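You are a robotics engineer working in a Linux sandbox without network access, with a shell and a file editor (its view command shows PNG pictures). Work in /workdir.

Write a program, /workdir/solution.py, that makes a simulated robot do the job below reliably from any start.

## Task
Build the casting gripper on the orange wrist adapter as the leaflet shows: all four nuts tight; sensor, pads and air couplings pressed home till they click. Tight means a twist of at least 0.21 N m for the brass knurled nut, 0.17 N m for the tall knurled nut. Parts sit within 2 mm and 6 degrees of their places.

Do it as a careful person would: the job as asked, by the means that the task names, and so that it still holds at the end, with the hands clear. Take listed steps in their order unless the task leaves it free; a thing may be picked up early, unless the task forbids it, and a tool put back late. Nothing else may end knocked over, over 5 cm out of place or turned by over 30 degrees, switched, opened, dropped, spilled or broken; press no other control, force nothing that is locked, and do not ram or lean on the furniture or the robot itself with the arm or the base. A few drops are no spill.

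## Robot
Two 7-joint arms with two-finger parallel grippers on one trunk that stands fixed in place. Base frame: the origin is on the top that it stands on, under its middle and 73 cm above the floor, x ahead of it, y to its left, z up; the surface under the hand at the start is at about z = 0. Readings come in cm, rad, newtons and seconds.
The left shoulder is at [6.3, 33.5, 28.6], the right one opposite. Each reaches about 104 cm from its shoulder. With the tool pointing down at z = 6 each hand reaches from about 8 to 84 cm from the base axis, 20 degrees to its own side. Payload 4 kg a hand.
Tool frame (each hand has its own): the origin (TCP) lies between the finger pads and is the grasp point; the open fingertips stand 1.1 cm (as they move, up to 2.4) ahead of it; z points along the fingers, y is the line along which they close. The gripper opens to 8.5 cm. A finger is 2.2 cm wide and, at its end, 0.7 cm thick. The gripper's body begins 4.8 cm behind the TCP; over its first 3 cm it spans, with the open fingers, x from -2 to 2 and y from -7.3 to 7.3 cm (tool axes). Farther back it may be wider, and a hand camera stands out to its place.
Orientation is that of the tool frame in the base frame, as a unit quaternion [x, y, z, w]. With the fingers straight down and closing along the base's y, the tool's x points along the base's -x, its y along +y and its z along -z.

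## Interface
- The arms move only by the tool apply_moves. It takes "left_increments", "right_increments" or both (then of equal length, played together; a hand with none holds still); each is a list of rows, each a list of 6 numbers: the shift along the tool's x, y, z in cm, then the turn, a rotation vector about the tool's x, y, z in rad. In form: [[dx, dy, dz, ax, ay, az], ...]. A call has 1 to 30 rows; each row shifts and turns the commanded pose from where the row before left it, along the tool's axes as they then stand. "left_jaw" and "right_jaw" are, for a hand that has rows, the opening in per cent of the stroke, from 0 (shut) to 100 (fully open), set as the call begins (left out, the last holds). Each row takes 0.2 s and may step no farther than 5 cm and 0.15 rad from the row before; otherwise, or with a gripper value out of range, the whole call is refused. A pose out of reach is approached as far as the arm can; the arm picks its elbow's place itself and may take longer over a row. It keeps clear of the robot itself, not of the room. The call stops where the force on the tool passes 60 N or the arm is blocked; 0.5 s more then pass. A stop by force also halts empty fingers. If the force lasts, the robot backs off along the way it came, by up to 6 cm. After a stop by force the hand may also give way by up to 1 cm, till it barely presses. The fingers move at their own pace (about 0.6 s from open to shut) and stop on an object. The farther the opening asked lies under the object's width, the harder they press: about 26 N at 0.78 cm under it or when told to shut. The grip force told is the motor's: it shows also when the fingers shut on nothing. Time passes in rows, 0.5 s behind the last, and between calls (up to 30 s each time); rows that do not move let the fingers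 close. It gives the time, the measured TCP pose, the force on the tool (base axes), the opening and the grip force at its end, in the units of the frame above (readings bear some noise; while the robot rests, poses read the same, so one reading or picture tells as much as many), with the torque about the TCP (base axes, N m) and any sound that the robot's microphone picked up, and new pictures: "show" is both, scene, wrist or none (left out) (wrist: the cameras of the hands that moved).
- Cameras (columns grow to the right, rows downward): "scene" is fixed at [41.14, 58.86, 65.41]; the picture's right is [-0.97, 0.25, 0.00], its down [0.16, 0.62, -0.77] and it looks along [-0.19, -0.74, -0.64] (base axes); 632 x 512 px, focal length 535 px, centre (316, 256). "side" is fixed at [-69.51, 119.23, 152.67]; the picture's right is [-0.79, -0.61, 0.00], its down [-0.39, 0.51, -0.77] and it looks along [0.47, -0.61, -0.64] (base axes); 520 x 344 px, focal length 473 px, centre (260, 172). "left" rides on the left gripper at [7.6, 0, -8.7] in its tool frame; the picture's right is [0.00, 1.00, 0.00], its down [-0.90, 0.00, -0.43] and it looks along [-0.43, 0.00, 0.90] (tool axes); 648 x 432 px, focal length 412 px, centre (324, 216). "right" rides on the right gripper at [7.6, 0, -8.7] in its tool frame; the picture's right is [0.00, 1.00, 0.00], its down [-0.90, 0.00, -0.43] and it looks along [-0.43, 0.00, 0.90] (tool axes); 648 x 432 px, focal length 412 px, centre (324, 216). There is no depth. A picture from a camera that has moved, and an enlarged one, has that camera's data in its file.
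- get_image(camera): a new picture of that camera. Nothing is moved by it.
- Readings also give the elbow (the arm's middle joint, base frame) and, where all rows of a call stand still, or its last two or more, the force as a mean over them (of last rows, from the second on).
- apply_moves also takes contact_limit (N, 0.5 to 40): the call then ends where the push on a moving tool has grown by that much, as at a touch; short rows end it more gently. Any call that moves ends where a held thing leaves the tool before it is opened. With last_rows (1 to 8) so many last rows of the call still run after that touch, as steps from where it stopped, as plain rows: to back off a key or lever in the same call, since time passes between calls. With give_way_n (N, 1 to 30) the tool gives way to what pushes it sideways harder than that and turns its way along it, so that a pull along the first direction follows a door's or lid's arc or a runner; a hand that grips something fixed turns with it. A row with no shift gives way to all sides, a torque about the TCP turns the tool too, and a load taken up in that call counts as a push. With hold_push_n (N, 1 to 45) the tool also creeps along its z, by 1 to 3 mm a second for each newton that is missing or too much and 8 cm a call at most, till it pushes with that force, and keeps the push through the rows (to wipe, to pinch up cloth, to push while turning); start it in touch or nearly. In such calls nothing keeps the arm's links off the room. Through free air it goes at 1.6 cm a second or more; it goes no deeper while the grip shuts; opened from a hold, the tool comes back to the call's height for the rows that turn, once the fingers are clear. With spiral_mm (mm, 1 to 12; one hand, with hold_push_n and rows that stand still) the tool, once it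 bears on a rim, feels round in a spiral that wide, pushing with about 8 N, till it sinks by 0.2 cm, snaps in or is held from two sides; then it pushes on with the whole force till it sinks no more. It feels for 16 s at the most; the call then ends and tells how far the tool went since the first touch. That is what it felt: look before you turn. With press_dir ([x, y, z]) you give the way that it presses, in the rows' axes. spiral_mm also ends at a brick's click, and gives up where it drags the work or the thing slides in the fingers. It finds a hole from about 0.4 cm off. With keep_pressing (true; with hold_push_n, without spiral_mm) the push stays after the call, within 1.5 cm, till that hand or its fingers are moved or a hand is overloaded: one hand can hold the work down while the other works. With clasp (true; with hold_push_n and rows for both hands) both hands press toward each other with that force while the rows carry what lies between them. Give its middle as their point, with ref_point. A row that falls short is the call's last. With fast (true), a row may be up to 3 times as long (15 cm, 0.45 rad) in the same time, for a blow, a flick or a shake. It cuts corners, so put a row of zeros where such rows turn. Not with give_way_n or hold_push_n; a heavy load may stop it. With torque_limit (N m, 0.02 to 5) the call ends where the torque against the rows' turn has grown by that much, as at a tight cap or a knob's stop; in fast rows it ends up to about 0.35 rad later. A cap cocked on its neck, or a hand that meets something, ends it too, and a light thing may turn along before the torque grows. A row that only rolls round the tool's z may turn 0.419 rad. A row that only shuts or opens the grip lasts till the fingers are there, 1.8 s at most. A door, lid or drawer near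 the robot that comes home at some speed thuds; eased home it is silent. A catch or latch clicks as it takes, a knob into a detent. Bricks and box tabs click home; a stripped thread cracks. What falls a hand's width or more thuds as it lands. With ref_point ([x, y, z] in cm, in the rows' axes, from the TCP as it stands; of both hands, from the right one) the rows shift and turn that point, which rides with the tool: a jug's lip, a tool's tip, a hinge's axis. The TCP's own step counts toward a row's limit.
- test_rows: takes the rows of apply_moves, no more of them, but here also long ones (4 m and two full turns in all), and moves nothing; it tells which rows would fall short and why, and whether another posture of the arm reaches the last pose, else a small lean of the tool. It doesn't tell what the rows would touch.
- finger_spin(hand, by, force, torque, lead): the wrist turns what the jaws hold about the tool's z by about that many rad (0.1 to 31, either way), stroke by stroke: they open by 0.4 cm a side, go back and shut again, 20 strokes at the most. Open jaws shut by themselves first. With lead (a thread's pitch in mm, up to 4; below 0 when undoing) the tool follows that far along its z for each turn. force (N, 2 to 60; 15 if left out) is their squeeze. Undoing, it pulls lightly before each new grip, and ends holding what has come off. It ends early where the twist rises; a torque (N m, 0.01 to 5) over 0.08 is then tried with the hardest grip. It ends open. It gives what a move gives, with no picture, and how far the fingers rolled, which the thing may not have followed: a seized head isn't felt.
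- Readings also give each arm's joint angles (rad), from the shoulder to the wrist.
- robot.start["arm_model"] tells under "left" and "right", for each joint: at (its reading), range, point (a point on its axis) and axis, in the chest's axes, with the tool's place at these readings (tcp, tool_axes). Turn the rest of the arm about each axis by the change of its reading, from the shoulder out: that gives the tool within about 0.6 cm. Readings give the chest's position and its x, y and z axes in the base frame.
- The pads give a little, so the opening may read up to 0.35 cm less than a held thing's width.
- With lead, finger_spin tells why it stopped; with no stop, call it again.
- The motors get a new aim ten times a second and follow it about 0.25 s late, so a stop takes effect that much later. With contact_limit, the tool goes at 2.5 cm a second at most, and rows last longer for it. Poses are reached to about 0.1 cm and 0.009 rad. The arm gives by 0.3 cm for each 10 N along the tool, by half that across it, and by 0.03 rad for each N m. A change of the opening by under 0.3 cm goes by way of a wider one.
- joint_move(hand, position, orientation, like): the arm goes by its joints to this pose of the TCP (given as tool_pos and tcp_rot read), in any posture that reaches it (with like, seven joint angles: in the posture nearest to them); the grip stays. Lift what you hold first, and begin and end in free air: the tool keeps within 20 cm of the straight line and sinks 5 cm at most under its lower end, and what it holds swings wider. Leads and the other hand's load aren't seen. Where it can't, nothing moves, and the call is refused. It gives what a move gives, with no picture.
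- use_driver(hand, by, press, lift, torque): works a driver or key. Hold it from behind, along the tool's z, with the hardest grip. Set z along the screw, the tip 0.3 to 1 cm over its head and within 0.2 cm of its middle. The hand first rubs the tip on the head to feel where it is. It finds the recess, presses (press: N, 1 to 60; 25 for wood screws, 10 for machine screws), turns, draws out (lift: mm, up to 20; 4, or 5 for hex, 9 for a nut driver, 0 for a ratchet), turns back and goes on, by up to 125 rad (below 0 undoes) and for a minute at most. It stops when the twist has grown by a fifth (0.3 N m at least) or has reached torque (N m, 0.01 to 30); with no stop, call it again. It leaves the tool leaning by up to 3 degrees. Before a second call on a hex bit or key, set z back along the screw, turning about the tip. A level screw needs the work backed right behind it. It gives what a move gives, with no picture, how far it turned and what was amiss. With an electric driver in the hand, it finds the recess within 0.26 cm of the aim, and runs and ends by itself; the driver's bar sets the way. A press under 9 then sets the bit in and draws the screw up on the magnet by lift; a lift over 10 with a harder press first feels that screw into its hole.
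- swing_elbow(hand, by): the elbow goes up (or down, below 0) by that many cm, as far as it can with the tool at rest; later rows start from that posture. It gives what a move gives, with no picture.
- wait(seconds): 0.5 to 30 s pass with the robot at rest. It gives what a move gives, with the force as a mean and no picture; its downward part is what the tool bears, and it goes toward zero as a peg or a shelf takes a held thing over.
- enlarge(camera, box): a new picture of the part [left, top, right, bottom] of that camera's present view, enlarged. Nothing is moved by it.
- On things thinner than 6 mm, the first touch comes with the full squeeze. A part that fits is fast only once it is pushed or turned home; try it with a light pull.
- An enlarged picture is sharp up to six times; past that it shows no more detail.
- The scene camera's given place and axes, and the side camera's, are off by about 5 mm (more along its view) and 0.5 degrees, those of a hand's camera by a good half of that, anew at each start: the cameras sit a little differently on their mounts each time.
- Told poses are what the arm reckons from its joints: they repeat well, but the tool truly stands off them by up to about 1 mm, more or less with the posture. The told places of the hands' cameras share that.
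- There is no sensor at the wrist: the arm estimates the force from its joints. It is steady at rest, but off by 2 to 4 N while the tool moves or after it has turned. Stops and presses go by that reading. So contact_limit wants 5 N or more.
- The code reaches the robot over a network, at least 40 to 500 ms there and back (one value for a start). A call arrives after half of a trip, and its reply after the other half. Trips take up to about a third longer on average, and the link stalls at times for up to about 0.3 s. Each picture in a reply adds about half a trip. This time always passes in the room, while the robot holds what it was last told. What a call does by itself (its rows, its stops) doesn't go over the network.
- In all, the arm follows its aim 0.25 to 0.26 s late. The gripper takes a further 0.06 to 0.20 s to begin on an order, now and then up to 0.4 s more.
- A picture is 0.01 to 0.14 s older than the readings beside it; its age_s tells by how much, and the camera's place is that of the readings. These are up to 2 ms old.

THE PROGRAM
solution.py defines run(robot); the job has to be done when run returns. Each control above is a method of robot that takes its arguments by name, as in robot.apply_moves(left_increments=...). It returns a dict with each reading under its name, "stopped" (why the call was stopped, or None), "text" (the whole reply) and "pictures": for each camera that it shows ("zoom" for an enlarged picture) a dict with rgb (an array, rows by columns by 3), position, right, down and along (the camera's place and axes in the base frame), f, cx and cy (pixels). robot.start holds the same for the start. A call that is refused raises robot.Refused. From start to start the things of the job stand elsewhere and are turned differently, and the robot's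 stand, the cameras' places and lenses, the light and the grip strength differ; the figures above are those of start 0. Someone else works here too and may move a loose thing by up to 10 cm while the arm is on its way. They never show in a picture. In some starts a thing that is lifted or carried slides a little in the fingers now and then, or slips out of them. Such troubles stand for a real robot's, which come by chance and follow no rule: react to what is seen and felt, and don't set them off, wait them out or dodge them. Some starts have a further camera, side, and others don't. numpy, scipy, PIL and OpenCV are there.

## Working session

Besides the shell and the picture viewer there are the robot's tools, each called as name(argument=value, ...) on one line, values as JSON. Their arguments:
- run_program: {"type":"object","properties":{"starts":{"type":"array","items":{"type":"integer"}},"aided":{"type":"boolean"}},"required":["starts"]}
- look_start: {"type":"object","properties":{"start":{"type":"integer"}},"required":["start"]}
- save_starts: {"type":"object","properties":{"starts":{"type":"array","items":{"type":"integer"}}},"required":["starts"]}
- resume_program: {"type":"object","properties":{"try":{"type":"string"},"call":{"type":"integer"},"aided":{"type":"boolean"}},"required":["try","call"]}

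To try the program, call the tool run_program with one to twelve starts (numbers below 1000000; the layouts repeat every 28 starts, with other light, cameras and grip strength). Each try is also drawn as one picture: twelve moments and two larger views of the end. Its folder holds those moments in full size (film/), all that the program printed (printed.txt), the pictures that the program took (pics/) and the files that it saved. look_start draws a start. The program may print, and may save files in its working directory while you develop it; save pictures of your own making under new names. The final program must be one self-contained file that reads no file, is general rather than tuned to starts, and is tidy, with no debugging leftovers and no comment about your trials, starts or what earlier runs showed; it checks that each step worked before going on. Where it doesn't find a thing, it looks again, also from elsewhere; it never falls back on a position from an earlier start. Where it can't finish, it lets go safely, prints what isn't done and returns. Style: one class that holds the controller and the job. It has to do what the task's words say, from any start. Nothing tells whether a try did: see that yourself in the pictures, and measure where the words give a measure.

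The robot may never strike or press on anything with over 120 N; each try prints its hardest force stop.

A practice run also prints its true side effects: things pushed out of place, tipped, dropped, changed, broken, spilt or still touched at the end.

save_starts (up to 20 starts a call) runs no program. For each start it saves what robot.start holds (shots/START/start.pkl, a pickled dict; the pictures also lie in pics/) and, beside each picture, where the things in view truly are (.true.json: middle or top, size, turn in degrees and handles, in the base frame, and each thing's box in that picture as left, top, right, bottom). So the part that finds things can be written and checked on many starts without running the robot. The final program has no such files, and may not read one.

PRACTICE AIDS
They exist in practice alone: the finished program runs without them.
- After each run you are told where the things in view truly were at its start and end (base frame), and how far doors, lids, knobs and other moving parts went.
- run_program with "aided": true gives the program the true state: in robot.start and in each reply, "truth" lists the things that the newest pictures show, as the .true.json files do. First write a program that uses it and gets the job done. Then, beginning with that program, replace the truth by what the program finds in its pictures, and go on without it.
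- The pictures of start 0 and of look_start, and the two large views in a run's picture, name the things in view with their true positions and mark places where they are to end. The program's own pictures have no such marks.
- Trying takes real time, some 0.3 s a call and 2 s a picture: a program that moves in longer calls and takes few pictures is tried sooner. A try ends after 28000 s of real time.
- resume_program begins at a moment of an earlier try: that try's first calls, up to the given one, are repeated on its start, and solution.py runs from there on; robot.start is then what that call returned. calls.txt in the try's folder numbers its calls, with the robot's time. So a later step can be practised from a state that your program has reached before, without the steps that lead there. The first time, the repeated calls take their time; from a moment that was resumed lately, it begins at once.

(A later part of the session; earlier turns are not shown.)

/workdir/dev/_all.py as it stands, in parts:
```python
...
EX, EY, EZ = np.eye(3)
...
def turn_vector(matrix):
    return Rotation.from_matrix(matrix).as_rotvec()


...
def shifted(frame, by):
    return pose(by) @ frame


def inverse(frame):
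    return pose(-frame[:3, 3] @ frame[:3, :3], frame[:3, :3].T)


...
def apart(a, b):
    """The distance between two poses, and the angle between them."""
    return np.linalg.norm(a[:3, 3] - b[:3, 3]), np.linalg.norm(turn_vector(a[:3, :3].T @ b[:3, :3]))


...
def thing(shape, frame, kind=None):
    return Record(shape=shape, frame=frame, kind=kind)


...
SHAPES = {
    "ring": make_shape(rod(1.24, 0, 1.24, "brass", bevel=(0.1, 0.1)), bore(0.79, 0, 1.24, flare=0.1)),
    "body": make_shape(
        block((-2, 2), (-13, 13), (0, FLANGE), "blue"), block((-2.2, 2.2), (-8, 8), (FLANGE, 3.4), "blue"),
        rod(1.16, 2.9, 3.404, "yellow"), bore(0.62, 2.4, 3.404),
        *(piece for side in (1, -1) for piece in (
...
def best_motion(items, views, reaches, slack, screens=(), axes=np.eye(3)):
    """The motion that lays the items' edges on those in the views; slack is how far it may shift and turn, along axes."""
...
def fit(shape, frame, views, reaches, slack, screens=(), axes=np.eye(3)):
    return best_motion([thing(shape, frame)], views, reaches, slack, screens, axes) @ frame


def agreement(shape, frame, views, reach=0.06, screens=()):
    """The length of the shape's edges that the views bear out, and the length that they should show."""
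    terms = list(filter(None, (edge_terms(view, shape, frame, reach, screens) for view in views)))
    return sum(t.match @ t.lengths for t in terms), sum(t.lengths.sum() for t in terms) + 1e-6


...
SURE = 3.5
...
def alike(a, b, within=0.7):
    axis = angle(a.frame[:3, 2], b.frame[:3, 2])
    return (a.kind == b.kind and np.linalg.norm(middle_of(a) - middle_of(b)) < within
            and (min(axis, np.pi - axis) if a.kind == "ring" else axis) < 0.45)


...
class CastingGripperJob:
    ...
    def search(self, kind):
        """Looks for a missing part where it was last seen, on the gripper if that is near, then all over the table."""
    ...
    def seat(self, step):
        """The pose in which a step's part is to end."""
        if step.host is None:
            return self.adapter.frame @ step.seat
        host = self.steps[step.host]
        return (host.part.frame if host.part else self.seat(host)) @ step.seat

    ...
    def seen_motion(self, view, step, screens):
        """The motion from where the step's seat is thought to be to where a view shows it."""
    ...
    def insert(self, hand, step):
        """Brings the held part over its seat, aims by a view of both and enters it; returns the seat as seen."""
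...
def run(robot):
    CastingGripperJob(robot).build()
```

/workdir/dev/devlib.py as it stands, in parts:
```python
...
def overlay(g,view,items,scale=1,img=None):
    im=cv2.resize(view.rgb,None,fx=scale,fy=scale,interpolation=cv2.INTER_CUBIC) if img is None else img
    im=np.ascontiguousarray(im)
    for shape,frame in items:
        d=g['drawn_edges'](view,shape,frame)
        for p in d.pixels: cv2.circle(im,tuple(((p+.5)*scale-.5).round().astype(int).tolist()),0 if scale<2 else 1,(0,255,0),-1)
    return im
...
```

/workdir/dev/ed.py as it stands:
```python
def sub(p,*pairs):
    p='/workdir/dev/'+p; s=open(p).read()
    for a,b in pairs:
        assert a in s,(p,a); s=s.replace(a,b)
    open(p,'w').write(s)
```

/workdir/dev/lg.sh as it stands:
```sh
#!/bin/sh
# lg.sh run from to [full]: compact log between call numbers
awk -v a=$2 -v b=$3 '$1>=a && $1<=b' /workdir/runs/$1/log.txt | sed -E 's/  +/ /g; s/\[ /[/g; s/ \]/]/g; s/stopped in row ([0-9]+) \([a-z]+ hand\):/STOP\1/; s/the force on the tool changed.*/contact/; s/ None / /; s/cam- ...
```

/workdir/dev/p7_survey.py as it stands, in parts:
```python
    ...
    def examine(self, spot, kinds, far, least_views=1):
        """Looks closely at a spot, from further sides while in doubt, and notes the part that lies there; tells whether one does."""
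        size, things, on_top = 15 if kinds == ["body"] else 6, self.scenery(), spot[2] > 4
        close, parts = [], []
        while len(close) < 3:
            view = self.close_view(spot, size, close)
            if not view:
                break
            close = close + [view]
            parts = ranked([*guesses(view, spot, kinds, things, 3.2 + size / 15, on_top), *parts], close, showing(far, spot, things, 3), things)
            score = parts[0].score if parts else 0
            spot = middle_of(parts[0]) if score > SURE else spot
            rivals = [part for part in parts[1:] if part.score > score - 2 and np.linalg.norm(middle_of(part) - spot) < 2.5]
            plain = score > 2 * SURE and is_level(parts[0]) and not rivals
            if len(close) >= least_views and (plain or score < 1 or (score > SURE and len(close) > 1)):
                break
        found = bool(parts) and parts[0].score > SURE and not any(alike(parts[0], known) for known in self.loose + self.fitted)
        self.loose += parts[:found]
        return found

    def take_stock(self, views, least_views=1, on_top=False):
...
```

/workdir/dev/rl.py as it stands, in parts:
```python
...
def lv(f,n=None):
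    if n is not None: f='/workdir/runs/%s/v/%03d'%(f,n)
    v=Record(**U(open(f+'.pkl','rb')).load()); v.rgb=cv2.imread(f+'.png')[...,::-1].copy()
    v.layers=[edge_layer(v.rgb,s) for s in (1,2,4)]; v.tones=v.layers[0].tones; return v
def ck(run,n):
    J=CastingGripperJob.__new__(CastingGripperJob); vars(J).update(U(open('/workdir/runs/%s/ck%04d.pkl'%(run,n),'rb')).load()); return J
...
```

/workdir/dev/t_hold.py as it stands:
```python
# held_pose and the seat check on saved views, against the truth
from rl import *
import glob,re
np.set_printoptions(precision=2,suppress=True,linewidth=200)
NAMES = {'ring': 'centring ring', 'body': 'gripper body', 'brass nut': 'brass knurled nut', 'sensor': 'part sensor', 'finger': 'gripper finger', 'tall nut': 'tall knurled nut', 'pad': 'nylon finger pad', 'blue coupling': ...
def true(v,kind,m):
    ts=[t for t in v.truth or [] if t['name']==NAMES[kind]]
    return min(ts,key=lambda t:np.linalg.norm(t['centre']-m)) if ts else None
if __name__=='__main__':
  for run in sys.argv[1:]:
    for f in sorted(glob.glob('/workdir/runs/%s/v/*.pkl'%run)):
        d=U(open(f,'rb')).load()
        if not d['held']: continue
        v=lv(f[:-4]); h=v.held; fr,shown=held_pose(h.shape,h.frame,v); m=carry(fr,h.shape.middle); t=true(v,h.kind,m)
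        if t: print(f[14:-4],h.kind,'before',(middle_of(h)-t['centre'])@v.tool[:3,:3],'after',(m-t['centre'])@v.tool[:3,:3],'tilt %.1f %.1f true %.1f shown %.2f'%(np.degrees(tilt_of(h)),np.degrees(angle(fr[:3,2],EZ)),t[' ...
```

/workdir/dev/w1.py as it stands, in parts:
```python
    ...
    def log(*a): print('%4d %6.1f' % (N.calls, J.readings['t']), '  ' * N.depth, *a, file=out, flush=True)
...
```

run_program(starts=[28,30,44,43], aided=true)

```text
start 28: the program ran to its end; ended at 146 s after 62 calls; force stops 0; side effects: none; picture: runs/015_start28/film.png
truly, at the start (base frame, cm): centring ring middle [36.3, 21.7, 0.6], turned -144.0 degrees; gripper body middle [23.5, -16.5, 3.2], turned -92.0 degrees; gripper finger middle [21.2, -55.4, 2.2], turned -14.0 degrees; gripper finger middle [41.9, -24.7, 3.0], turned -44.0 degrees; part sensor middle [10.6, -25.0, 1.4], turned 65.0 degrees; blue air coupling middle [18.0, -13.0, 1.7], turned -71.0 degrees; red air coupling middle [31.3, 18.0, 1.7], turned -124.0 degrees; brass knurled nut middle [25.8, -39.3, 2.5], turned -38.0 degrees; brass knurled nut middle [11.6, -42.2, 1.3], turned -86.0 degrees; tall knurled nut middle [35.6, -47.6, 3.4], turned -14.0 degrees; tall knurled nut middle [30.1, -46.7, 3.4], turned -158.0 degrees; nylon finger pad middle [28.4, 5.2, 2.6], turned 135.0 degrees; nylon finger pad middle [23.8, 5.7, 2.6], turned 160.0 degrees; leaflet middle [60.3, -5.3, 13.3], turned -85.0 degrees; parts board middle [26.2, -41.4, 0.8], turned -84.0 degrees; parts board middle [30.4, 6.7, 0.8], turned -90.0 degrees
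truly, at the end (base frame, cm): centring ring middle [36.3, 21.7, 0.6], turned -144.0 degrees; gripper body middle [23.5, -16.5, 3.2], turned -92.0 degrees; gripper finger middle [21.2, -55.4, 2.2], turned -14.0 degrees; gripper finger middle [41.9, -24.7, 3.0], turned -44.0 degrees; part sensor middle [10.6, -25.0, 1.4], turned 65.0 degrees; blue air coupling middle [18.0, -13.0, 1.7], turned -71.0 degrees; red air coupling middle [31.3, 18.0, 1.7], turned -124.0 degrees; brass knurled nut middle [25.8, -39.3, 2.5], turned -38.0 degrees; brass knurled nut middle [11.6, -42.2, 1.3], turned -86.0 degrees; tall knurled nut middle [35.6, -47.6, 3.4], turned -14.0 degrees; tall knurled nut middle [30.1, -46.7, 3.4], turned -158.0 degrees; nylon finger pad middle [28.4, 5.2, 2.6], turned 135.0 degrees; nylon finger pad middle [23.8, 5.7, 2.6], turned 160.0 degrees; parts board middle [26.2, -41.4, 0.8], turned -84.0 degrees; knurled pump nut middle [37.3, 32.5, 2.8], turned 90.0 degrees; knurled pump nut middle [31.3, 32.5, 2.8], turned 90.0 degrees
t, kinds, far, least_views)
                          ~~~~~~~~~~~~~~~~~~~~~~~~~^^^^^^^^^^^^^^^^^^^^^^^^^^^^^^^^^^
  File "solution.py", line 1525, in examine
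    self.loose += parts[:found]
                  ~~~~~^^^^^^^^
TypeError: slice indices must be integers or None or have an __index__ method

t 146 calls 62 cpu 42

start 30: the program ran to its end; ended at 724 s after 222 calls; force stops 0; side effects: none; picture: runs/015_start30/film.png
truly, at the start (base frame, cm): centring ring middle [43.5, -26.9, 2.1], turned 123.0 degrees; gripper body middle [11.5, -43.8, 3.2], turned 178.0 degrees; gripper finger middle [38.4, -80.4, 3.1], turned -15.0 degrees; gripper finger middle [26.8, -57.4, 2.5], turned -40.0 degrees; part sensor middle [18.8, -28.3, 1.4], turned -129.0 degrees; blue air coupling middle [44.4, -32.9, 1.7], turned -52.0 degrees; red air coupling middle [18.0, -60.8, 1.7], turned 20.0 degrees; brass knurled nut middle [19.0, -53.8, 1.0], turned 91.0 degrees; brass knurled nut middle [42.4, -61.1, 1.0], turned 82.0 degrees; tall knurled nut middle [12.9, -55.2, 1.9], turned -117.0 degrees; tall knurled nut middle [28.5, -72.9, 3.4], turned -147.0 degrees; nylon finger pad middle [26.0, -25.1, 2.6], turned 56.0 degrees; nylon finger pad middle [35.7, -32.2, 1.1], turned -9.0 degrees; parts board middle [24.3, -75.2, 0.8], turned -71.0 degrees; pump rotor middle [43.8, 4.0, 3.7], turned 90.0 degrees; knurled pump nut middle [37.3, 2.5, 2.8], turned 90.0 degrees
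truly, at the end (base frame, cm): centring ring middle [35.8, -48.0, 5.2], turned -15.0 degrees; gripper body middle [35.8, -47.9, 8.4], turned -90.0 degrees; gripper finger middle [38.4, -80.4, 3.1], turned -15.0 degrees; gripper finger middle [35.8, -43.3, 11.6], turned 91.0 degrees; part sensor middle [35.8, -47.9, 9.0], turned -144.0 degrees; blue air coupling middle [44.4, -32.9, 1.7], turned -52.0 degrees; red air coupling middle [18.0, -60.8, 1.7], turned 20.0 degrees; brass knurled nut middle [35.8, -59.8, 6.9], turned 162.0 degrees; brass knurled nut middle [35.8, -36.2, 6.9], turned 127.0 degrees; tall knurled nut middle [12.9, -55.2, 1.9], turned -117.0 degrees; tall knurled nut middle [28.5, -72.9, 3.4], turned -147.0 degrees; nylon finger pad middle [26.0, -25.1, 2.6], turned 56.0 degrees; nylon finger pad middle [35.7, -32.2, 1.1], turned -9.0 degrees; knurled pump nut middle [37.3, 2.5, 2.8], turned 90.0 degrees; knurled pump nut middle [31.3, 2.5, 2.8], turned 90.0 degrees; pump rotor middle [43.8, 4.0, 3.7], turned 90.0 degrees
Setback: the finger is not fast in its place.
t, kinds, far, least_views)
                          ~~~~~~~~~~~~~~~~~~~~~~~~~^^^^^^^^^^^^^^^^^^^^^^^^^^^^^^^^^^
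  File "solution.py", line 1525, in examine
    self.loose += parts[:found]
                  ~~~~~^^^^^^^^
TypeError: slice indices must be integers or None or have an __index__ method

t 723 calls 222 cpu 53

start 44: the program ran to its end; ended at 96 s after 50 calls; force stops 0; side effects: none; picture: runs/015_start44/film.png
truly, at the start (base frame, cm): centring ring middle [42.9, -14.2, 0.6], turned -101.0 degrees; gripper body middle [7.1, -47.5, 3.2], turned 156.0 degrees; gripper finger middle [35.1, -82.6, 2.2], turned 179.0 degrees; gripper finger middle [19.6, -85.8, 2.2], turned 24.0 degrees; part sensor middle [31.0, -33.2, 1.4], turned 142.0 degrees; blue air coupling middle [38.9, -31.6, 1.7], turned -71.0 degrees; red air coupling middle [13.1, -19.6, 1.7], turned 138.0 degrees; brass knurled nut middle [35.5, -76.4, 2.5], turned -75.0 degrees; brass knurled nut middle [19.3, -60.5, 1.0], turned 102.0 degrees; tall knurled nut middle [39.3, -49.0, 1.9], turned -42.0 degrees; tall knurled nut middle [40.8, -63.9, 1.9], turned -44.0 degrees; nylon finger pad middle [27.1, -9.0, 1.1], turned -37.0 degrees; nylon finger pad middle [20.0, -35.8, 1.1], turned -122.0 degrees; parts board middle [28.8, -73.5, 0.8], turned -90.0 degrees; pump rotor middle [38.8, 4.0, 3.7], turned 90.0 degrees; knurled pump nut middle [32.3, 2.5, 2.8], turned 90.0 degrees
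truly, at the end (base frame, cm): centring ring middle [42.9, -14.2, 0.6], turned -101.0 degrees; gripper body middle [7.1, -47.5, 3.2], turned 156.0 degrees; gripper finger middle [35.1, -82.6, 2.2], turned 179.0 degrees; gripper finger middle [19.6, -85.8, 2.2], turned 24.0 degrees; part sensor middle [31.0, -33.2, 1.4], turned 142.0 degrees; blue air coupling middle [38.9, -31.6, 1.7], turned -71.0 degrees; red air coupling middle [13.1, -19.6, 1.7], turned 138.0 degrees; brass knurled nut middle [35.5, -76.4, 2.5], turned -75.0 degrees; brass knurled nut middle [19.3, -60.5, 1.0], turned 102.0 degrees; tall knurled nut middle [39.3, -49.0, 1.9], turned -42.0 degrees; tall knurled nut middle [40.8, -63.9, 1.9], turned -44.0 degrees; nylon finger pad middle [27.1, -9.0, 1.1], turned -37.0 degrees; nylon finger pad middle [20.0, -35.8, 1.1], turned -122.0 degrees; parts board middle [28.8, -73.5, 0.8], turned -90.0 degrees; pump liner middle [38.8, 12.0, 2.4], turned 90.0 degrees; pump flange middle [30.1, 11.0, 2.4], turned -90.0 degrees
t, kinds, far, least_views)
                          ~~~~~~~~~~~~~~~~~~~~~~~~~^^^^^^^^^^^^^^^^^^^^^^^^^^^^^^^^^^
  File "solution.py", line 1525, in examine
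    self.loose += parts[:found]
                  ~~~~~^^^^^^^^
TypeError: slice indices must be integers or None or have an __index__ method

t 96 calls 50 cpu 28

start 43: the program ran to its end; ended at 234 s after 93 calls; force stops 0; side effects: none; picture: runs/015_start43/film.png
truly, at the start (base frame, cm): centring ring middle [28.3, -14.5, 0.6], turned -155.0 degrees; gripper body middle [23.3, -53.5, 3.2], turned -85.0 degrees; gripper finger middle [42.3, -64.7, 2.2], turned 93.0 degrees; gripper finger middle [18.4, -70.8, 2.2], turned 151.0 degrees; part sensor middle [54.2, -28.8, 1.4], turned 110.0 degrees; blue air coupling middle [25.6, -36.4, 1.7], turned -135.0 degrees; red air coupling middle [13.9, -27.9, 1.7], turned -169.0 degrees; brass knurled nut middle [16.4, -59.5, 1.0], turned 134.0 degrees; brass knurled nut middle [45.4, -72.1, 2.5], turned 174.0 degrees; tall knurled nut middle [16.5, -88.2, 1.0], turned 20.0 degrees; tall knurled nut middle [45.6, -56.1, 1.9], turned 98.0 degrees; nylon finger pad middle [14.7, -21.2, 1.1], turned 77.0 degrees; nylon finger pad middle [30.7, -40.7, 1.1], turned -68.0 degrees; leaflet middle [58.8, -55.1, 13.3], turned -90.0 degrees; knurled pump nut middle [37.3, -2.5, 2.8], turned 90.0 degrees; knurled pump nut middle [31.3, -2.5, 2.8], turned 90.0 degrees
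truly, at the end (base frame, cm): centring ring middle [28.3, -14.5, 0.6], turned -155.0 degrees; gripper body middle [23.3, -53.5, 3.2], turned -85.0 degrees; gripper finger middle [44.0, -65.2, 1.2], turned 114.0 degrees; gripper finger middle [18.4, -70.8, 2.2], turned 151.0 degrees; part sensor middle [54.2, -28.8, 1.4], turned 110.0 degrees; blue air coupling middle [25.6, -36.4, 1.7], turned -135.0 degrees; red air coupling middle [13.9, -27.9, 1.7], turned -169.0 degrees; brass knurled nut middle [16.4, -59.5, 1.0], turned 134.0 degrees; brass knurled nut middle [45.4, -72.1, 2.5], turned 174.0 degrees; tall knurled nut middle [16.5, -88.2, 1.0], turned 20.0 degrees; tall knurled nut middle [45.6, -56.1, 1.9], turned 98.0 degrees; nylon finger pad middle [14.7, -21.2, 1.1], turned 77.0 degrees; nylon finger pad middle [49.2, -17.9, 1.1], turned -30.0 degrees; pump rotor middle [43.8, -1.0, 3.7], turned 90.0 degrees; knurled pump nut middle [37.3, -2.5, 2.8], turned 90.0 degrees; pump liner middle [43.8, 7.0, 2.4], turned 90.0 degrees
Setback: the finger slipped out of the right hand.
t, kinds, far, least_views)
                          ~~~~~~~~~~~~~~~~~~~~~~~~~^^^^^^^^^^^^^^^^^^^^^^^^^^^^^^^^^^
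  File "solution.py", line 1525, in examine
    self.loose += parts[:found]
                  ~~~~~^^^^^^^^
TypeError: slice indices must be integers or None or have an __index__ method

t 233 calls 93 cpu 52
```

```bash
cd /workdir/dev; python3 - <<'E'
from ed import sub
sub('p7_survey.py',('''        found = bool(parts) and parts[0].score > SURE and not any(alike(parts[0], known) for known in self.loose + self.fitted)
        self.loose += parts[:found]
        return found
''','''        found = [part for part in parts[:1] if part.score > SURE and not any(alike(part, known) for known in self.loose + self.fitted)]
        self.loose += found
        return bool(found)
'''))
E
./lg.sh 015_start30 180 222 | cut -c1-190; ./lg.sh 015_start43 72 93 full | cut -c1-230
```

```text
 180 642.5 play r 2 {cl'9'} at [15.63 -12.83 3.77] F [-1 2 1] w 2.87 
 182 647.5 play r 9 {cl'20'} at [15.68 -12.78 11.29] F [2 0 0] w 1.48 
 184 651.4 look r v046 
 184 651.4 in hand change [-0.03 -0.02 -0.] [0.09 -0.24 -0.01] agree [4.1 7.7] est-true [-0.09 0.03 -0.03] tilt 0.3 true 0 yaw -15.0 true -144.0
 185 654.2 play r 9 {cl'15'} at [35.67 -47.79 12.71] F [2 0 0] w 1.48 
 186 655.1 play r 1 {cl'15'} at [35.72 -47.9 12.67] F [0 1 -1] w 1.48 
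 187 656.0 play r 1 {cl'15'} at [35.77 -47.79 12.78] F [-1 -2 -4] w 1.48 
 187 656.0 off [0.04 0.05 1.44]
 188 658.0 HEARD snap
 188 658.0 play r 7 {cl'6'} at [35.73 -47.81 11.42] F [1 1 2] w 1.48 
 188 658.0 off [-0. 0.02 0.08]
 189 659.8 play r 8 {cl'22'} at [35.71 -47.81 11.38] F [-1 0 0] w 1.48 STOP6 contact
 190 660.9 > press_home right step4:sensor [35.7 -47.84 7.56]/[0.1 -15.]
 190 660.9 < press_home True 
 192 662.5 look r v047 
 194 665.4 look r v048 
 194 665.4 seen-seat True est-true [-0.05 0.02 0.] tilt 0.0 true 0 yaw -14.9 true -144.0
 194 665.4 > advance step5:finger
 194 665.4 < plan_for plan(right finger@[26.82 -57.25 2.6] T20 s8.5 c12 g0.52 tool [25.5 -56.76 3.86]/[160. -40.] open 3.8 place None) 
 196 669.5 look r v049 
 196 669.5 moved [0.21,0.07] finger@[26.83 -57.3 2.61] T22 s8.7 est-true [0.03 0.1 0.11] tilt 22.2 true 22 yaw -38.9 true -40.0
 198 675.5 play r 2 {cl'9'} at [25.5 -56.91 3.93] F [0 -1 1] w 3.76 
 200 680.5 play r 9 {cl'20'} at [25.46 -56.9 11.46] F [-1 1 -2] w 2.4 
 202 685.0 look r v050 
 202 685.0 in hand change [0.01 -0.03 -0.] [0.09 -0.7 -0.] agree [11.9 29.] est-true [-0.06 0.1 0.07] tilt 0.9 true 2 yaw 90.2 true 90.0
 203 687.9 play r 9 {cl'15'} at [35.68 -44.7 15.56] F [-1 2 0] w 2.4 
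 204 688.7 play r 1 {cl'15'} at [35.75 -44.69 15.49] F [-1 0 -1] w 2.4 
 205 689.6 play r 1 {cl'15'} at [35.82 -44.66 15.63] F [2 0 -3] w 2.4 
 206 690.5 play r 1 {cl'15'} at [35.8 -44.65 15.46] F [0 0 -1] w 2.4 
 206 690.5 off [0.01 0.03 2.51]
 207 694.0 play r 15 {cl'6'} at [35.76 -44.62 13.21] F [1 0 2] w 2.4 STOP14 contact
 207 694.0 off [-0.02 0.06 0.26]
 210 696.5 look r v051 
 213 703.6 look l v052 
 215 707.2 look r v053 
 215 707.2 seen-seat False
 215 707.2 ! advance the finger is not fast in its place
 215 707.2 > recover
 215 707.2 > advance step5:finger
 215 707.2 > search finger
 217 710.8 look r v054 
 220 720.6 look r v055 
 220 720.6 > take_stock [v054,v055]
 222 723.4 look l v056 
 222 723.4 Traceback (most recent call last):
 72 182.3 play l 1 0 at [30.08 -39.58 2.7] err [0.07 0.05 -0.05] [0 5 1] F [0 2 2] Tz -0.01 w 2.16 q [1.6 1.1 0.4 1.4 -0.7 -0. 0.2] 
 73 186.2 play l 9 {cl'20'} at [30.08 -39.6 10.26] err [0.07 0.03 0.01] [1 -3 0] F [0 -1 -4] Tz -0.18 w 2.16 q [1.7 1. 0.5 1.4 -0.7 0.1 0.1] 
 73 186.2 > put_down left [49.42 -17.12 1.1]/[90. -30.]
 73 186.2 > make_way right [..]
 74 187.9 play r 4 at [25.2 -39. 38.59] err [0.1 -0.09 0.04] [-4 -2 2] F [-5 6 -4] Tz -0.19 w 8.53 q [-0.4 -0.3 -0.1 1.8 -0. 1.6 1.2] 
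 75 193.1 play l 18 at [49.82 -16.62 9.98] err [0.1 -0.02 -0.] [1 2 1] F [0 2 -2] Tz -0.15 w 2.16 q [0.7 1.1 0.5 1.1 -1.3 1.4 -1.] 
 76 193.1 look l v032 
 76 193.1 in hand change [-0.03 -0.02 -0.] [0.11 -1.14 0.11] agree [5.5 13.7] est-true [-0.13 0. -0.13] tilt 89.0 true 90 yaw -29.3 true -29.0
 77 197.5 play l 14 {cl'12'} at [49.8 -16.53 3.18] err [0.07 0.09 -0.11] [0 1 -2] F [-1 0 0] Tz 0.2 w 2.16 q [0.7 1.2 0.5 1.1 -1.3 1.4 -0.9] 
 77 197.5 off [0.07 0.09 0.69]
 78 200.1 play l 9 {cl'5'} at [49.81 -16.59 2.48] err [0.08 0.03 0.23] [-2 2 -4] F [1 1 3] Tz -0.1 w 2.16 q [0.7 1.2 0.5 1.1 -1.3 1.4 -0.9] 
 78 200.1 off [0.07 0.02 -0.01]
 79 201.4 play l 1 3.60 at [49.85 -16.59 2.38] err [0.12 0.03 0.13] [-3 2 -2] F [2 0 1] Tz 0.03 w 3.63 q [0.7 1.2 0.5 1.1 -1.3 1.4 -0.9] 
 80 203.2 play l 5 at [53.41 -10.18 9.71] err [0.02 0.05 -0.04] [0 -1 1] F [0 0 0] Tz -0.13 w 3.63 q [0.6 1.1 0.6 1.1 -1.3 1.5 -0.9] 
 80 203.2 < clear_adapter False cpu 2
 80 203.2 > clear_adapter
 80 203.2 > take plan(right finger@[42.35 -64.76 2.21] T0 s27.1 c4 g0.67 tool [42.34 -66.77 3.9]/[176.3 3.5] open 3.2 place [12.25 -64.71 0.16]/[7.4 150.])
 81 207.8 play r 10 3.20 at [41.93 -66.87 11.47] err [0.08 -0.07 0.07] [0 2 1] F [-5 6 -5] Tz -0.03 w 3.15 q [-0.7 0.6 0.2 1.7 -0.2 0.8 1.] 
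 82 207.8 look r v033 
 82 207.8 moved [0.05,0.01] finger@[42.37 -64.75 2.21] T0 s12.0 est-true [0.07 -0.05 0.01] tilt 0.0 true 0 yaw 94.0 true 93.0
 83 210.3 play r 1 at [41.93 -66.88 11.45] err [0.03 -0.09 0.05] [0 2 -2] F [-5 6 -5] Tz 0.02 w 3.15 q [-0.7 0.6 0.2 1.7 -0.2 0.8 1.] 
 84 214.2 play r 2 {cl'9'} at [42.33 -66.82 3.87] err [-0.05 -0.06 -0.03] [0 2 0] F [0 1 1] Tz -0.09 w 3.15 q [-0.7 0.8 0.1 1.7 -0.2 0.6 1.] 
 85 215.7 play r 1 0 at [42.34 -66.83 3.92] err [-0.04 -0.07 0.02] [0 2 0] F [-1 0 2] Tz -0.07 w 1.81 q [-0.7 0.8 0.1 1.7 -0.2 0.6 1.] 
 86 219.8 play r 9 {cl'20'} at [42.41 -66.82 11.43] err [0. 0. 0.] [0 0 0] F [0 -1 -1] Tz -0.08 w 0.0 q [-0.7 0.6 0.2 1.7 -0.2 0.8 1.] EXC
 86 219.8 ! take the finger slipped out of the right hand
 86 219.8 ! clear_adapter the finger slipped out of the right hand
 86 219.8 > recover
 87 221.8 play r 6 at [41.91 -66.85 18.99] err [-0.04 0. 0.06] [-2 0 -2] F [0 0 0] Tz -0.21 w 0.0 q [-0.7 0.5 0.2 1.6 -0.2 1. 1.] 
 87 221.8 > clear_adapter
 87 221.8 < clear_adapter True 
 87 221.8 > advance step0:ring
 87 221.8 > search finger
 88 224.5 play r 8 8.50 at [47.66 -55.87 28.17] err [0.04 -0.02 -0.02] [2 2 -3] F [2 -1 1] Tz -0.28 w 8.48 q [-0.3 0.4 0. 1.4 0.2 1.4 1.3] 
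 89 224.5 look r v034 
 90 230.6 play r 23 8.50 at [37.3 -73.79 28.15] err [0.03 -0.01 -0.04] [3 1 -4] F [4 -4 2] Tz 0.28 w 8.48 q [-0.7 0.6 0.6 1.2 -0.6 1.6 -0.8] 
 91 230.6 look r v035 
 91 230.6 > take_stock [v034,v035]
 92 233.4 play l 5 8.50 at [45.62 -5.49 13.85] err [0.02 0.08 -0.02] [-5 -2 -1] F [2 1 -2] Tz -0.09 w 8.48 q [1.1 0.8 0.9 1.5 -0.9 1.3 -1.1] 
 93 233.4 look l v036 
 93 233.4 Traceback (most recent call last):
```

```bash
cd /workdir/dev; cat > /tmp/a.py <<'E'
import sys; sys.path.insert(0,'/workdir/dev')
from t_hold import *
J=ck('015_start30',194); step=J.steps[5]; seat=J.seat(step); shape=SHAPES['finger']; ims=[]; views=[]
for n in (51,52,53):
    v=lv('015_start30',n); v.camera=inverse(J.seen_motion(v,step,[thing(shape,seat)]))@v.camera; views.append(v)
    for up in (0,.3,.6,2.2):
        f=fit(shape,shifted(seat,up*EZ),views,(0.2, 0.15, 0.1, 0.08, 0.06), (0.08, 0.08, 0.1, 0.01, 0.01, 0.02), J.fitted)
        print(n,up,(f-seat)[:3,3],round(apart(f,seat)[1],3),np.round(agreement(shape,f,views,.07,J.fitted),1),np.round(agreement(shape,f,views[-1:],.07,J.fitted),1),np.round(agreement(shape,f,views,.12,J.fitted),1),v.layers[0].faint)
    ims.append(overlay(g,v,[(shape,seat)]))
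cv2.imwrite('/workdir/pics/x.png',np.hstack(ims)[...,::-1])
E
python3 /tmp/a.py
```

```text
51 0 [0.05 0.05 0.01] 0.003 [ 9.5 35.6] [ 9.5 35.6] [13.5 35.6] 0.02663069637492299
51 0.3 [0.04 0.02 0.27] 0.001 [ 6.6 35.6] [ 6.6 35.6] [10.2 35.6] 0.02663069637492299
51 0.6 [0.04 0.03 0.6 ] 0.003 [ 7.1 35.3] [ 7.1 35.3] [ 9.2 35.3] 0.02663069637492299
51 2.2 [-0.01  0.02  2.16] 0.002 [ 7.2 37.7] [ 7.2 37.7] [10.1 37.7] 0.02663069637492299
52 0 [0.05 0.05 0.  ] 0.009 [13.  65.2] [ 3.8 29.7] [18.7 65.2] 0.02629574155434966
52 0.3 [0.05 0.02 0.23] 0.01 [ 9.6 65. ] [ 3.  29.5] [14.5 65. ] 0.02629574155434966
52 0.6 [0.04 0.03 0.6 ] 0.002 [ 8.  66.2] [ 1.9 30.6] [11.5 66.2] 0.02629574155434966
52 2.2 [0.01 0.02 2.16] 0.006 [ 8.7 68.5] [ 1.6 30.8] [12.5 68.5] 0.02629574155434966
53 0 [ 0.04  0.05 -0.01] 0.01 [20.4 96.1] [ 7.5 30.6] [30.4 96.1] 0.025761991273611784
53 0.3 [0.04 0.03 0.24] 0.006 [15.2 95.9] [ 4.3 30.6] [22.2 95.9] 0.025761991273611784
53 0.6 [0.04 0.03 0.61] 0.002 [11.1 96.8] [ 3.  30.5] [15.7 96.8] 0.025761991273611784
53 2.2 [0.02 0.04 2.18] 0.008 [ 9.6 99.7] [ 1.  31.4] [14.  99.7] 0.025761991273611784
```

View /workdir/pics/x.png

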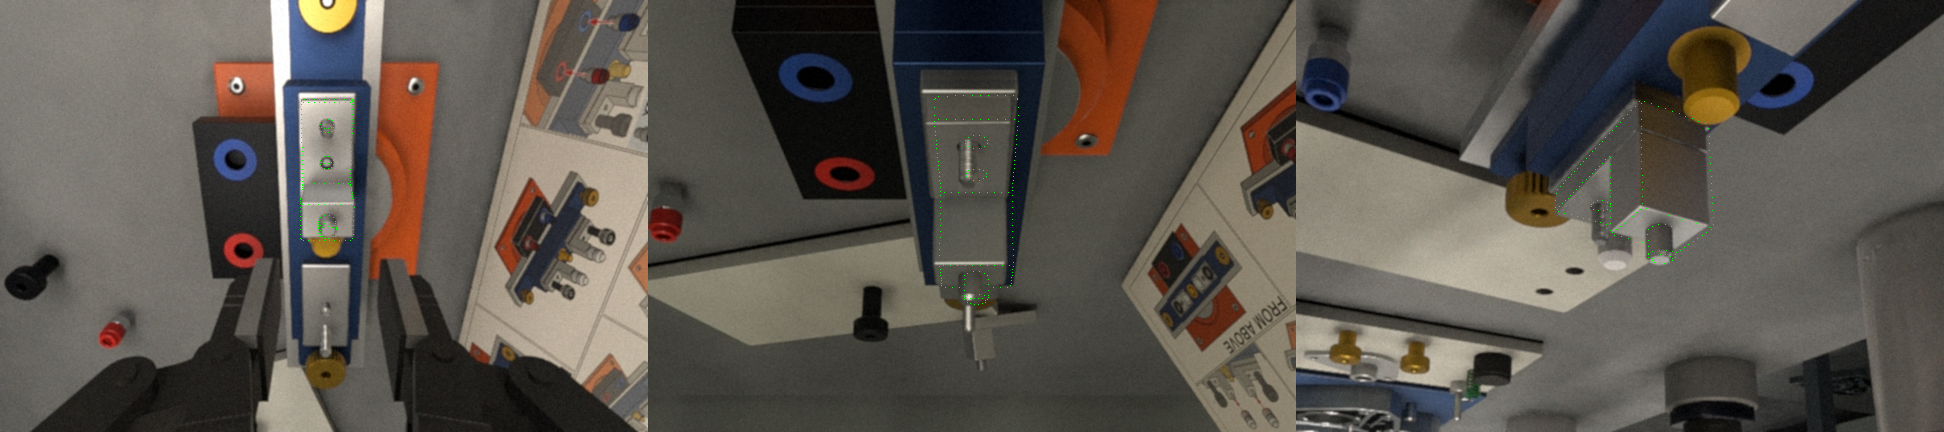

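```bash
cd /workdir/dev; cat > t_seat.py <<'E'
# scores of the seat check where the part is there (+) and where it is not yet (-)
from t_hold import *
from multiprocessing import Pool
cv2.setNumThreads(1)
def one(run):
    L=open('/workdir/runs/%s/log.txt'%run).read().split('\n'); R=[]; step=None; neg=None; pos=[]; inside=False
    for l in L:
        w=l.split()
        if '> advance step' in l: step=int(re.search(r'step(\d+)',l)[1]); n=int(w[0]); pos=[]; inside=False; neg=None
        if '> insert' in l: inside=True
        if '< insert' in l or '! insert' in l: inside=False; pos=[]
        if ' look ' in l:
            k=int(re.search(r' v(\d+)',l)[1])
            if inside: neg=k
            else: pos.append(k)
        if 'seen-seat' in l:
            J=ck(run,n); st=J.steps[step]
            for t in J.fitted+[s.part for s in J.steps if s.part]: t.shape=SHAPES.get(t.kind,t.shape)
            seat=J.seat(st); shape=SHAPES[st.kind]; out=[]
            for k in [neg]+pos:
                v=lv(run,k)
                if v.held: v.screens=v.screens+[v.held]
                v.camera=inverse(J.seen_motion(v,st,[thing(shape,seat)]*(k!=neg)))@v.camera
                f=fit(shape,seat,[v],(0.2,0.15,0.1,0.08,0.06),(0.08,0.08,0.1,0.01,0.01,0.02),J.fitted)
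                a=agreement(shape,f,[v],.07,J.fitted); b=agreement(shape,f,[v],.12,J.fitted)
                out.append('%s%.2f/%.2f(%d,%.2f)'%('-' if k==neg else '+',a[0]/a[1],b[0]/b[1],a[1],apart(f,seat)[0]))
            R.append((st.kind,run[4:],w[3],' '.join(out)))
    return R
R=sum(Pool(2).map(one,[os.path.basename(d) for p in sys.argv[1:] for d in sorted(glob.glob('/workdir/runs/'+p))]),[])
for r in sorted(R): print(*r)
E
python3 t_seat.py '014_start[345]*' 015_start30
```

```text
blue coupling start39 True -0.07/0.11(21,0.01) +0.40/0.52(21,0.03)
blue coupling start49 True -0.05/0.08(20,0.01) +0.41/0.52(21,0.03)
blue coupling start54 True -0.07/0.09(20,0.01) +0.46/0.58(21,0.05)
body start30 True -0.00/0.00(0,0.00) +0.36/0.46(93,0.11)
body start39 True -0.00/0.00(0,0.00) +0.66/0.80(88,0.08)
body start49 True -0.00/0.00(0,0.00) +0.61/0.74(99,0.12)
body start54 True -0.00/0.00(0,0.00) +0.47/0.66(105,0.04)
brass nut start30 True -0.04/0.07(14,0.01) +0.53/0.67(15,0.04) +0.51/0.62(15,0.05)
brass nut start30 True -0.05/0.07(15,0.02) +0.40/0.56(15,0.03) +0.61/0.67(15,0.05)
brass nut start39 True -0.02/0.03(14,0.01) +0.49/0.61(15,0.05)
brass nut start39 True -0.04/0.07(14,0.01) +0.54/0.72(15,0.05) +0.62/0.66(15,0.06)
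brass nut start49 True -0.02/0.03(15,0.01) +0.36/0.54(15,0.04) +0.56/0.60(15,0.05)
brass nut start49 True -0.02/0.04(15,0.02) +0.50/0.66(15,0.04) +0.60/0.61(15,0.02)
brass nut start54 True -0.03/0.04(14,0.01) +0.47/0.62(15,0.05)
brass nut start54 True -0.04/0.07(15,0.00) +0.26/0.39(15,0.04) +0.50/0.53(15,0.03)
finger start30 False -0.07/0.10(11,0.01) +0.27/0.38(35,0.07) +0.14/0.21(29,0.03) +0.24/0.37(30,0.05)
finger start39 True -0.11/0.20(11,0.01) +0.31/0.43(32,0.06)
finger start39 True -0.19/0.25(10,0.04) +0.34/0.46(35,0.05) +0.34/0.46(36,0.07)
finger start49 True -0.11/0.19(16,0.02) +0.39/0.47(27,0.03)
finger start49 True -0.18/0.23(10,0.04) +0.32/0.44(35,0.05) +0.42/0.50(27,0.04)
finger start54 True -0.21/0.36(10,0.04) +0.33/0.43(32,0.08)
finger start54 True -0.23/0.35(15,0.07) +0.34/0.44(27,0.03) +0.26/0.38(38,0.07) +0.43/0.55(29,0.04)
pad start39 True -0.14/0.21(14,0.01) +0.47/0.56(18,0.05)
pad start39 True -0.16/0.23(15,0.03) +0.48/0.56(18,0.08)
pad start49 True -0.11/0.18(18,0.02) +0.40/0.50(18,0.10)
pad start49 True -0.15/0.21(18,0.04) +0.35/0.45(18,0.05)
pad start54 True -0.12/0.17(18,0.01) +0.49/0.56(18,0.03)
pad start54 True -0.13/0.20(17,0.02) +0.47/0.56(17,0.10)
red coupling start39 True -0.04/0.06(21,0.01) +0.42/0.55(21,0.04)
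red coupling start49 True -0.08/0.11(21,0.02) +0.43/0.57(21,0.05)
red coupling start54 True -0.08/0.11(21,0.00) +0.38/0.51(21,0.05)
ring start30 True -0.11/0.16(27,0.02) +0.31/0.45(28,0.02)
ring start39 True -0.11/0.18(26,0.03) +0.40/0.51(28,0.02)
ring start49 True -0.11/0.18(24,0.04) +0.33/0.47(28,0.03)
ring start54 True -0.14/0.19(26,0.04) +0.46/0.57(27,0.01)
sensor start30 True -0.07/0.12(11,0.06) +0.27/0.36(11,0.02) +0.42/0.58(10,0.01)
sensor start39 True -0.15/0.20(11,0.06) +0.35/0.43(11,0.03) +0.65/0.70(10,0.08)
sensor start49 True -0.12/0.18(11,0.06) +0.37/0.44(11,0.01) +0.60/0.68(10,0.01)
sensor start54 True -0.11/0.17(11,0.05) +0.32/0.40(11,0.01)
tall nut start39 True -0.05/0.11(13,0.02) +0.48/0.58(15,0.04)
tall nut start39 True -0.12/0.17(13,0.04) +0.54/0.64(15,0.05)
tall nut start49 True -0.05/0.08(14,0.01) +0.56/0.66(16,0.04)
tall nut start49 True -0.13/0.18(13,0.02) +0.51/0.61(15,0.05)
tall nut start54 False -0.06/0.08(14,0.02) +0.13/0.16(15,0.01) +0.01/0.02(17,0.02) +0.05/0.07(17,0.01)
tall nut start54 True -0.07/0.10(14,0.01) +0.60/0.72(15,0.07) +0.37/0.55(17,0.10)
tall nut start54 True -0.08/0.12(12,0.04) +0.52/0.67(15,0.05)
```

```bash
cd /workdir/dev; cat > /tmp/a.py <<'E'
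import sys; sys.path.insert(0,'/workdir/dev')
from t_hold import *
J=ck('015_start30',194); step=J.steps[5]; seat=J.seat(step); shape=SHAPES['finger']; ims=[]; views=[]
v=lv('015_start30',52)
print({h:(e.mount[:3,3],turn_vector(e.mount[:3,:3]),e.offset,e.bias,len(e.pairs)) for h,e in J.errors.items()})
for reaches,sl in (((0.3, 0.2, 0.15, 0.1, 0.07),.15),((.5,.4,0.3, 0.2, 0.15, 0.1, 0.07),.15),((.5,.4,0.3, 0.2, 0.15, 0.1, 0.07),.25)):
    m=best_motion(J.fitted,[v],reaches,(sl,sl,.05,.002,.002,.005),[thing(shape,seat)])
    print((m@seat-seat)[:3,3],turn_vector(m[:3,:3]),[np.round(agreement(t.shape,m@t.frame,[v],.1,[o for o in J.fitted if o is not t]),1).tolist() for t in J.fitted])
    ims.append(overlay(g,v,[(t.shape,m@t.frame) for t in J.fitted[:3:2]+[thing(shape,seat)]],img=(255*(v.rgb/255)**.6).astype(np.uint8)))
cv2.imwrite('/workdir/pics/x.png',np.hstack(ims[::2])[...,::-1])
E
python3 /tmp/a.py; ./lg.sh 015_start30 0 50 | grep -E "look|adapter|!" | cut -c1-100 | head -20
```

```text
{'left': (array([0.07, 0.16, 0.02]), array([ 0.  , -0.01, -0.  ]), array([-0.02,  0.02, -0.01]), array([-0.11, -0.02, -0.07]), 3), 'right': (array([-0.2 , -0.07, -0.13]), array([-0.,  0., -0.]), array([ 0.02, -0.02,  0.06]), array([-0.02,  0.08,  0.04]), 45)}
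[-0.01 -0.09  0.01] [ 0.  0. -0.] [[27.2, 107.3], [0.0, 0.0], [12.4, 70.7], [0.0, 0.0], [0.5, 3.6], [0.1, 9.5]]
[-0.26 -0.13 -0.01] [-0.  0. -0.] [[53.0, 105.5], [0.0, 0.0], [29.1, 71.3], [0.0, 0.0], [1.8, 4.8], [0.1, 9.6]]
[-0.26 -0.15 -0.01] [-0.  0. -0.] [[53.4, 104.5], [0.0, 0.0], [29.3, 71.3], [0.0, 0.0], [1.9, 4.8], [0.1, 9.6]]
 6 12.3 look r v001 
 8 15.0 look r v002 
 10 18.2 look r v003 
 12 21.4 look r v004 
 15 31.6 look r v005 
 17 33.6 look r v006 
 19 35.6 look r v007 
 21 38.1 look r v008 
 23 39.9 look r v009 
 25 42.5 look r v010 
 27 44.1 look r v011 
 29 49.1 look l v012 
 32 59.6 look r v013 
 34 65.1 look r v014 
 36 69.9 look r v015 
 38 76.5 look r v016 
 40 81.4 look r v017 
 42 84.4 look r v018 
 44 90.0 look r v019 
 46 94.7 look r v020 
```

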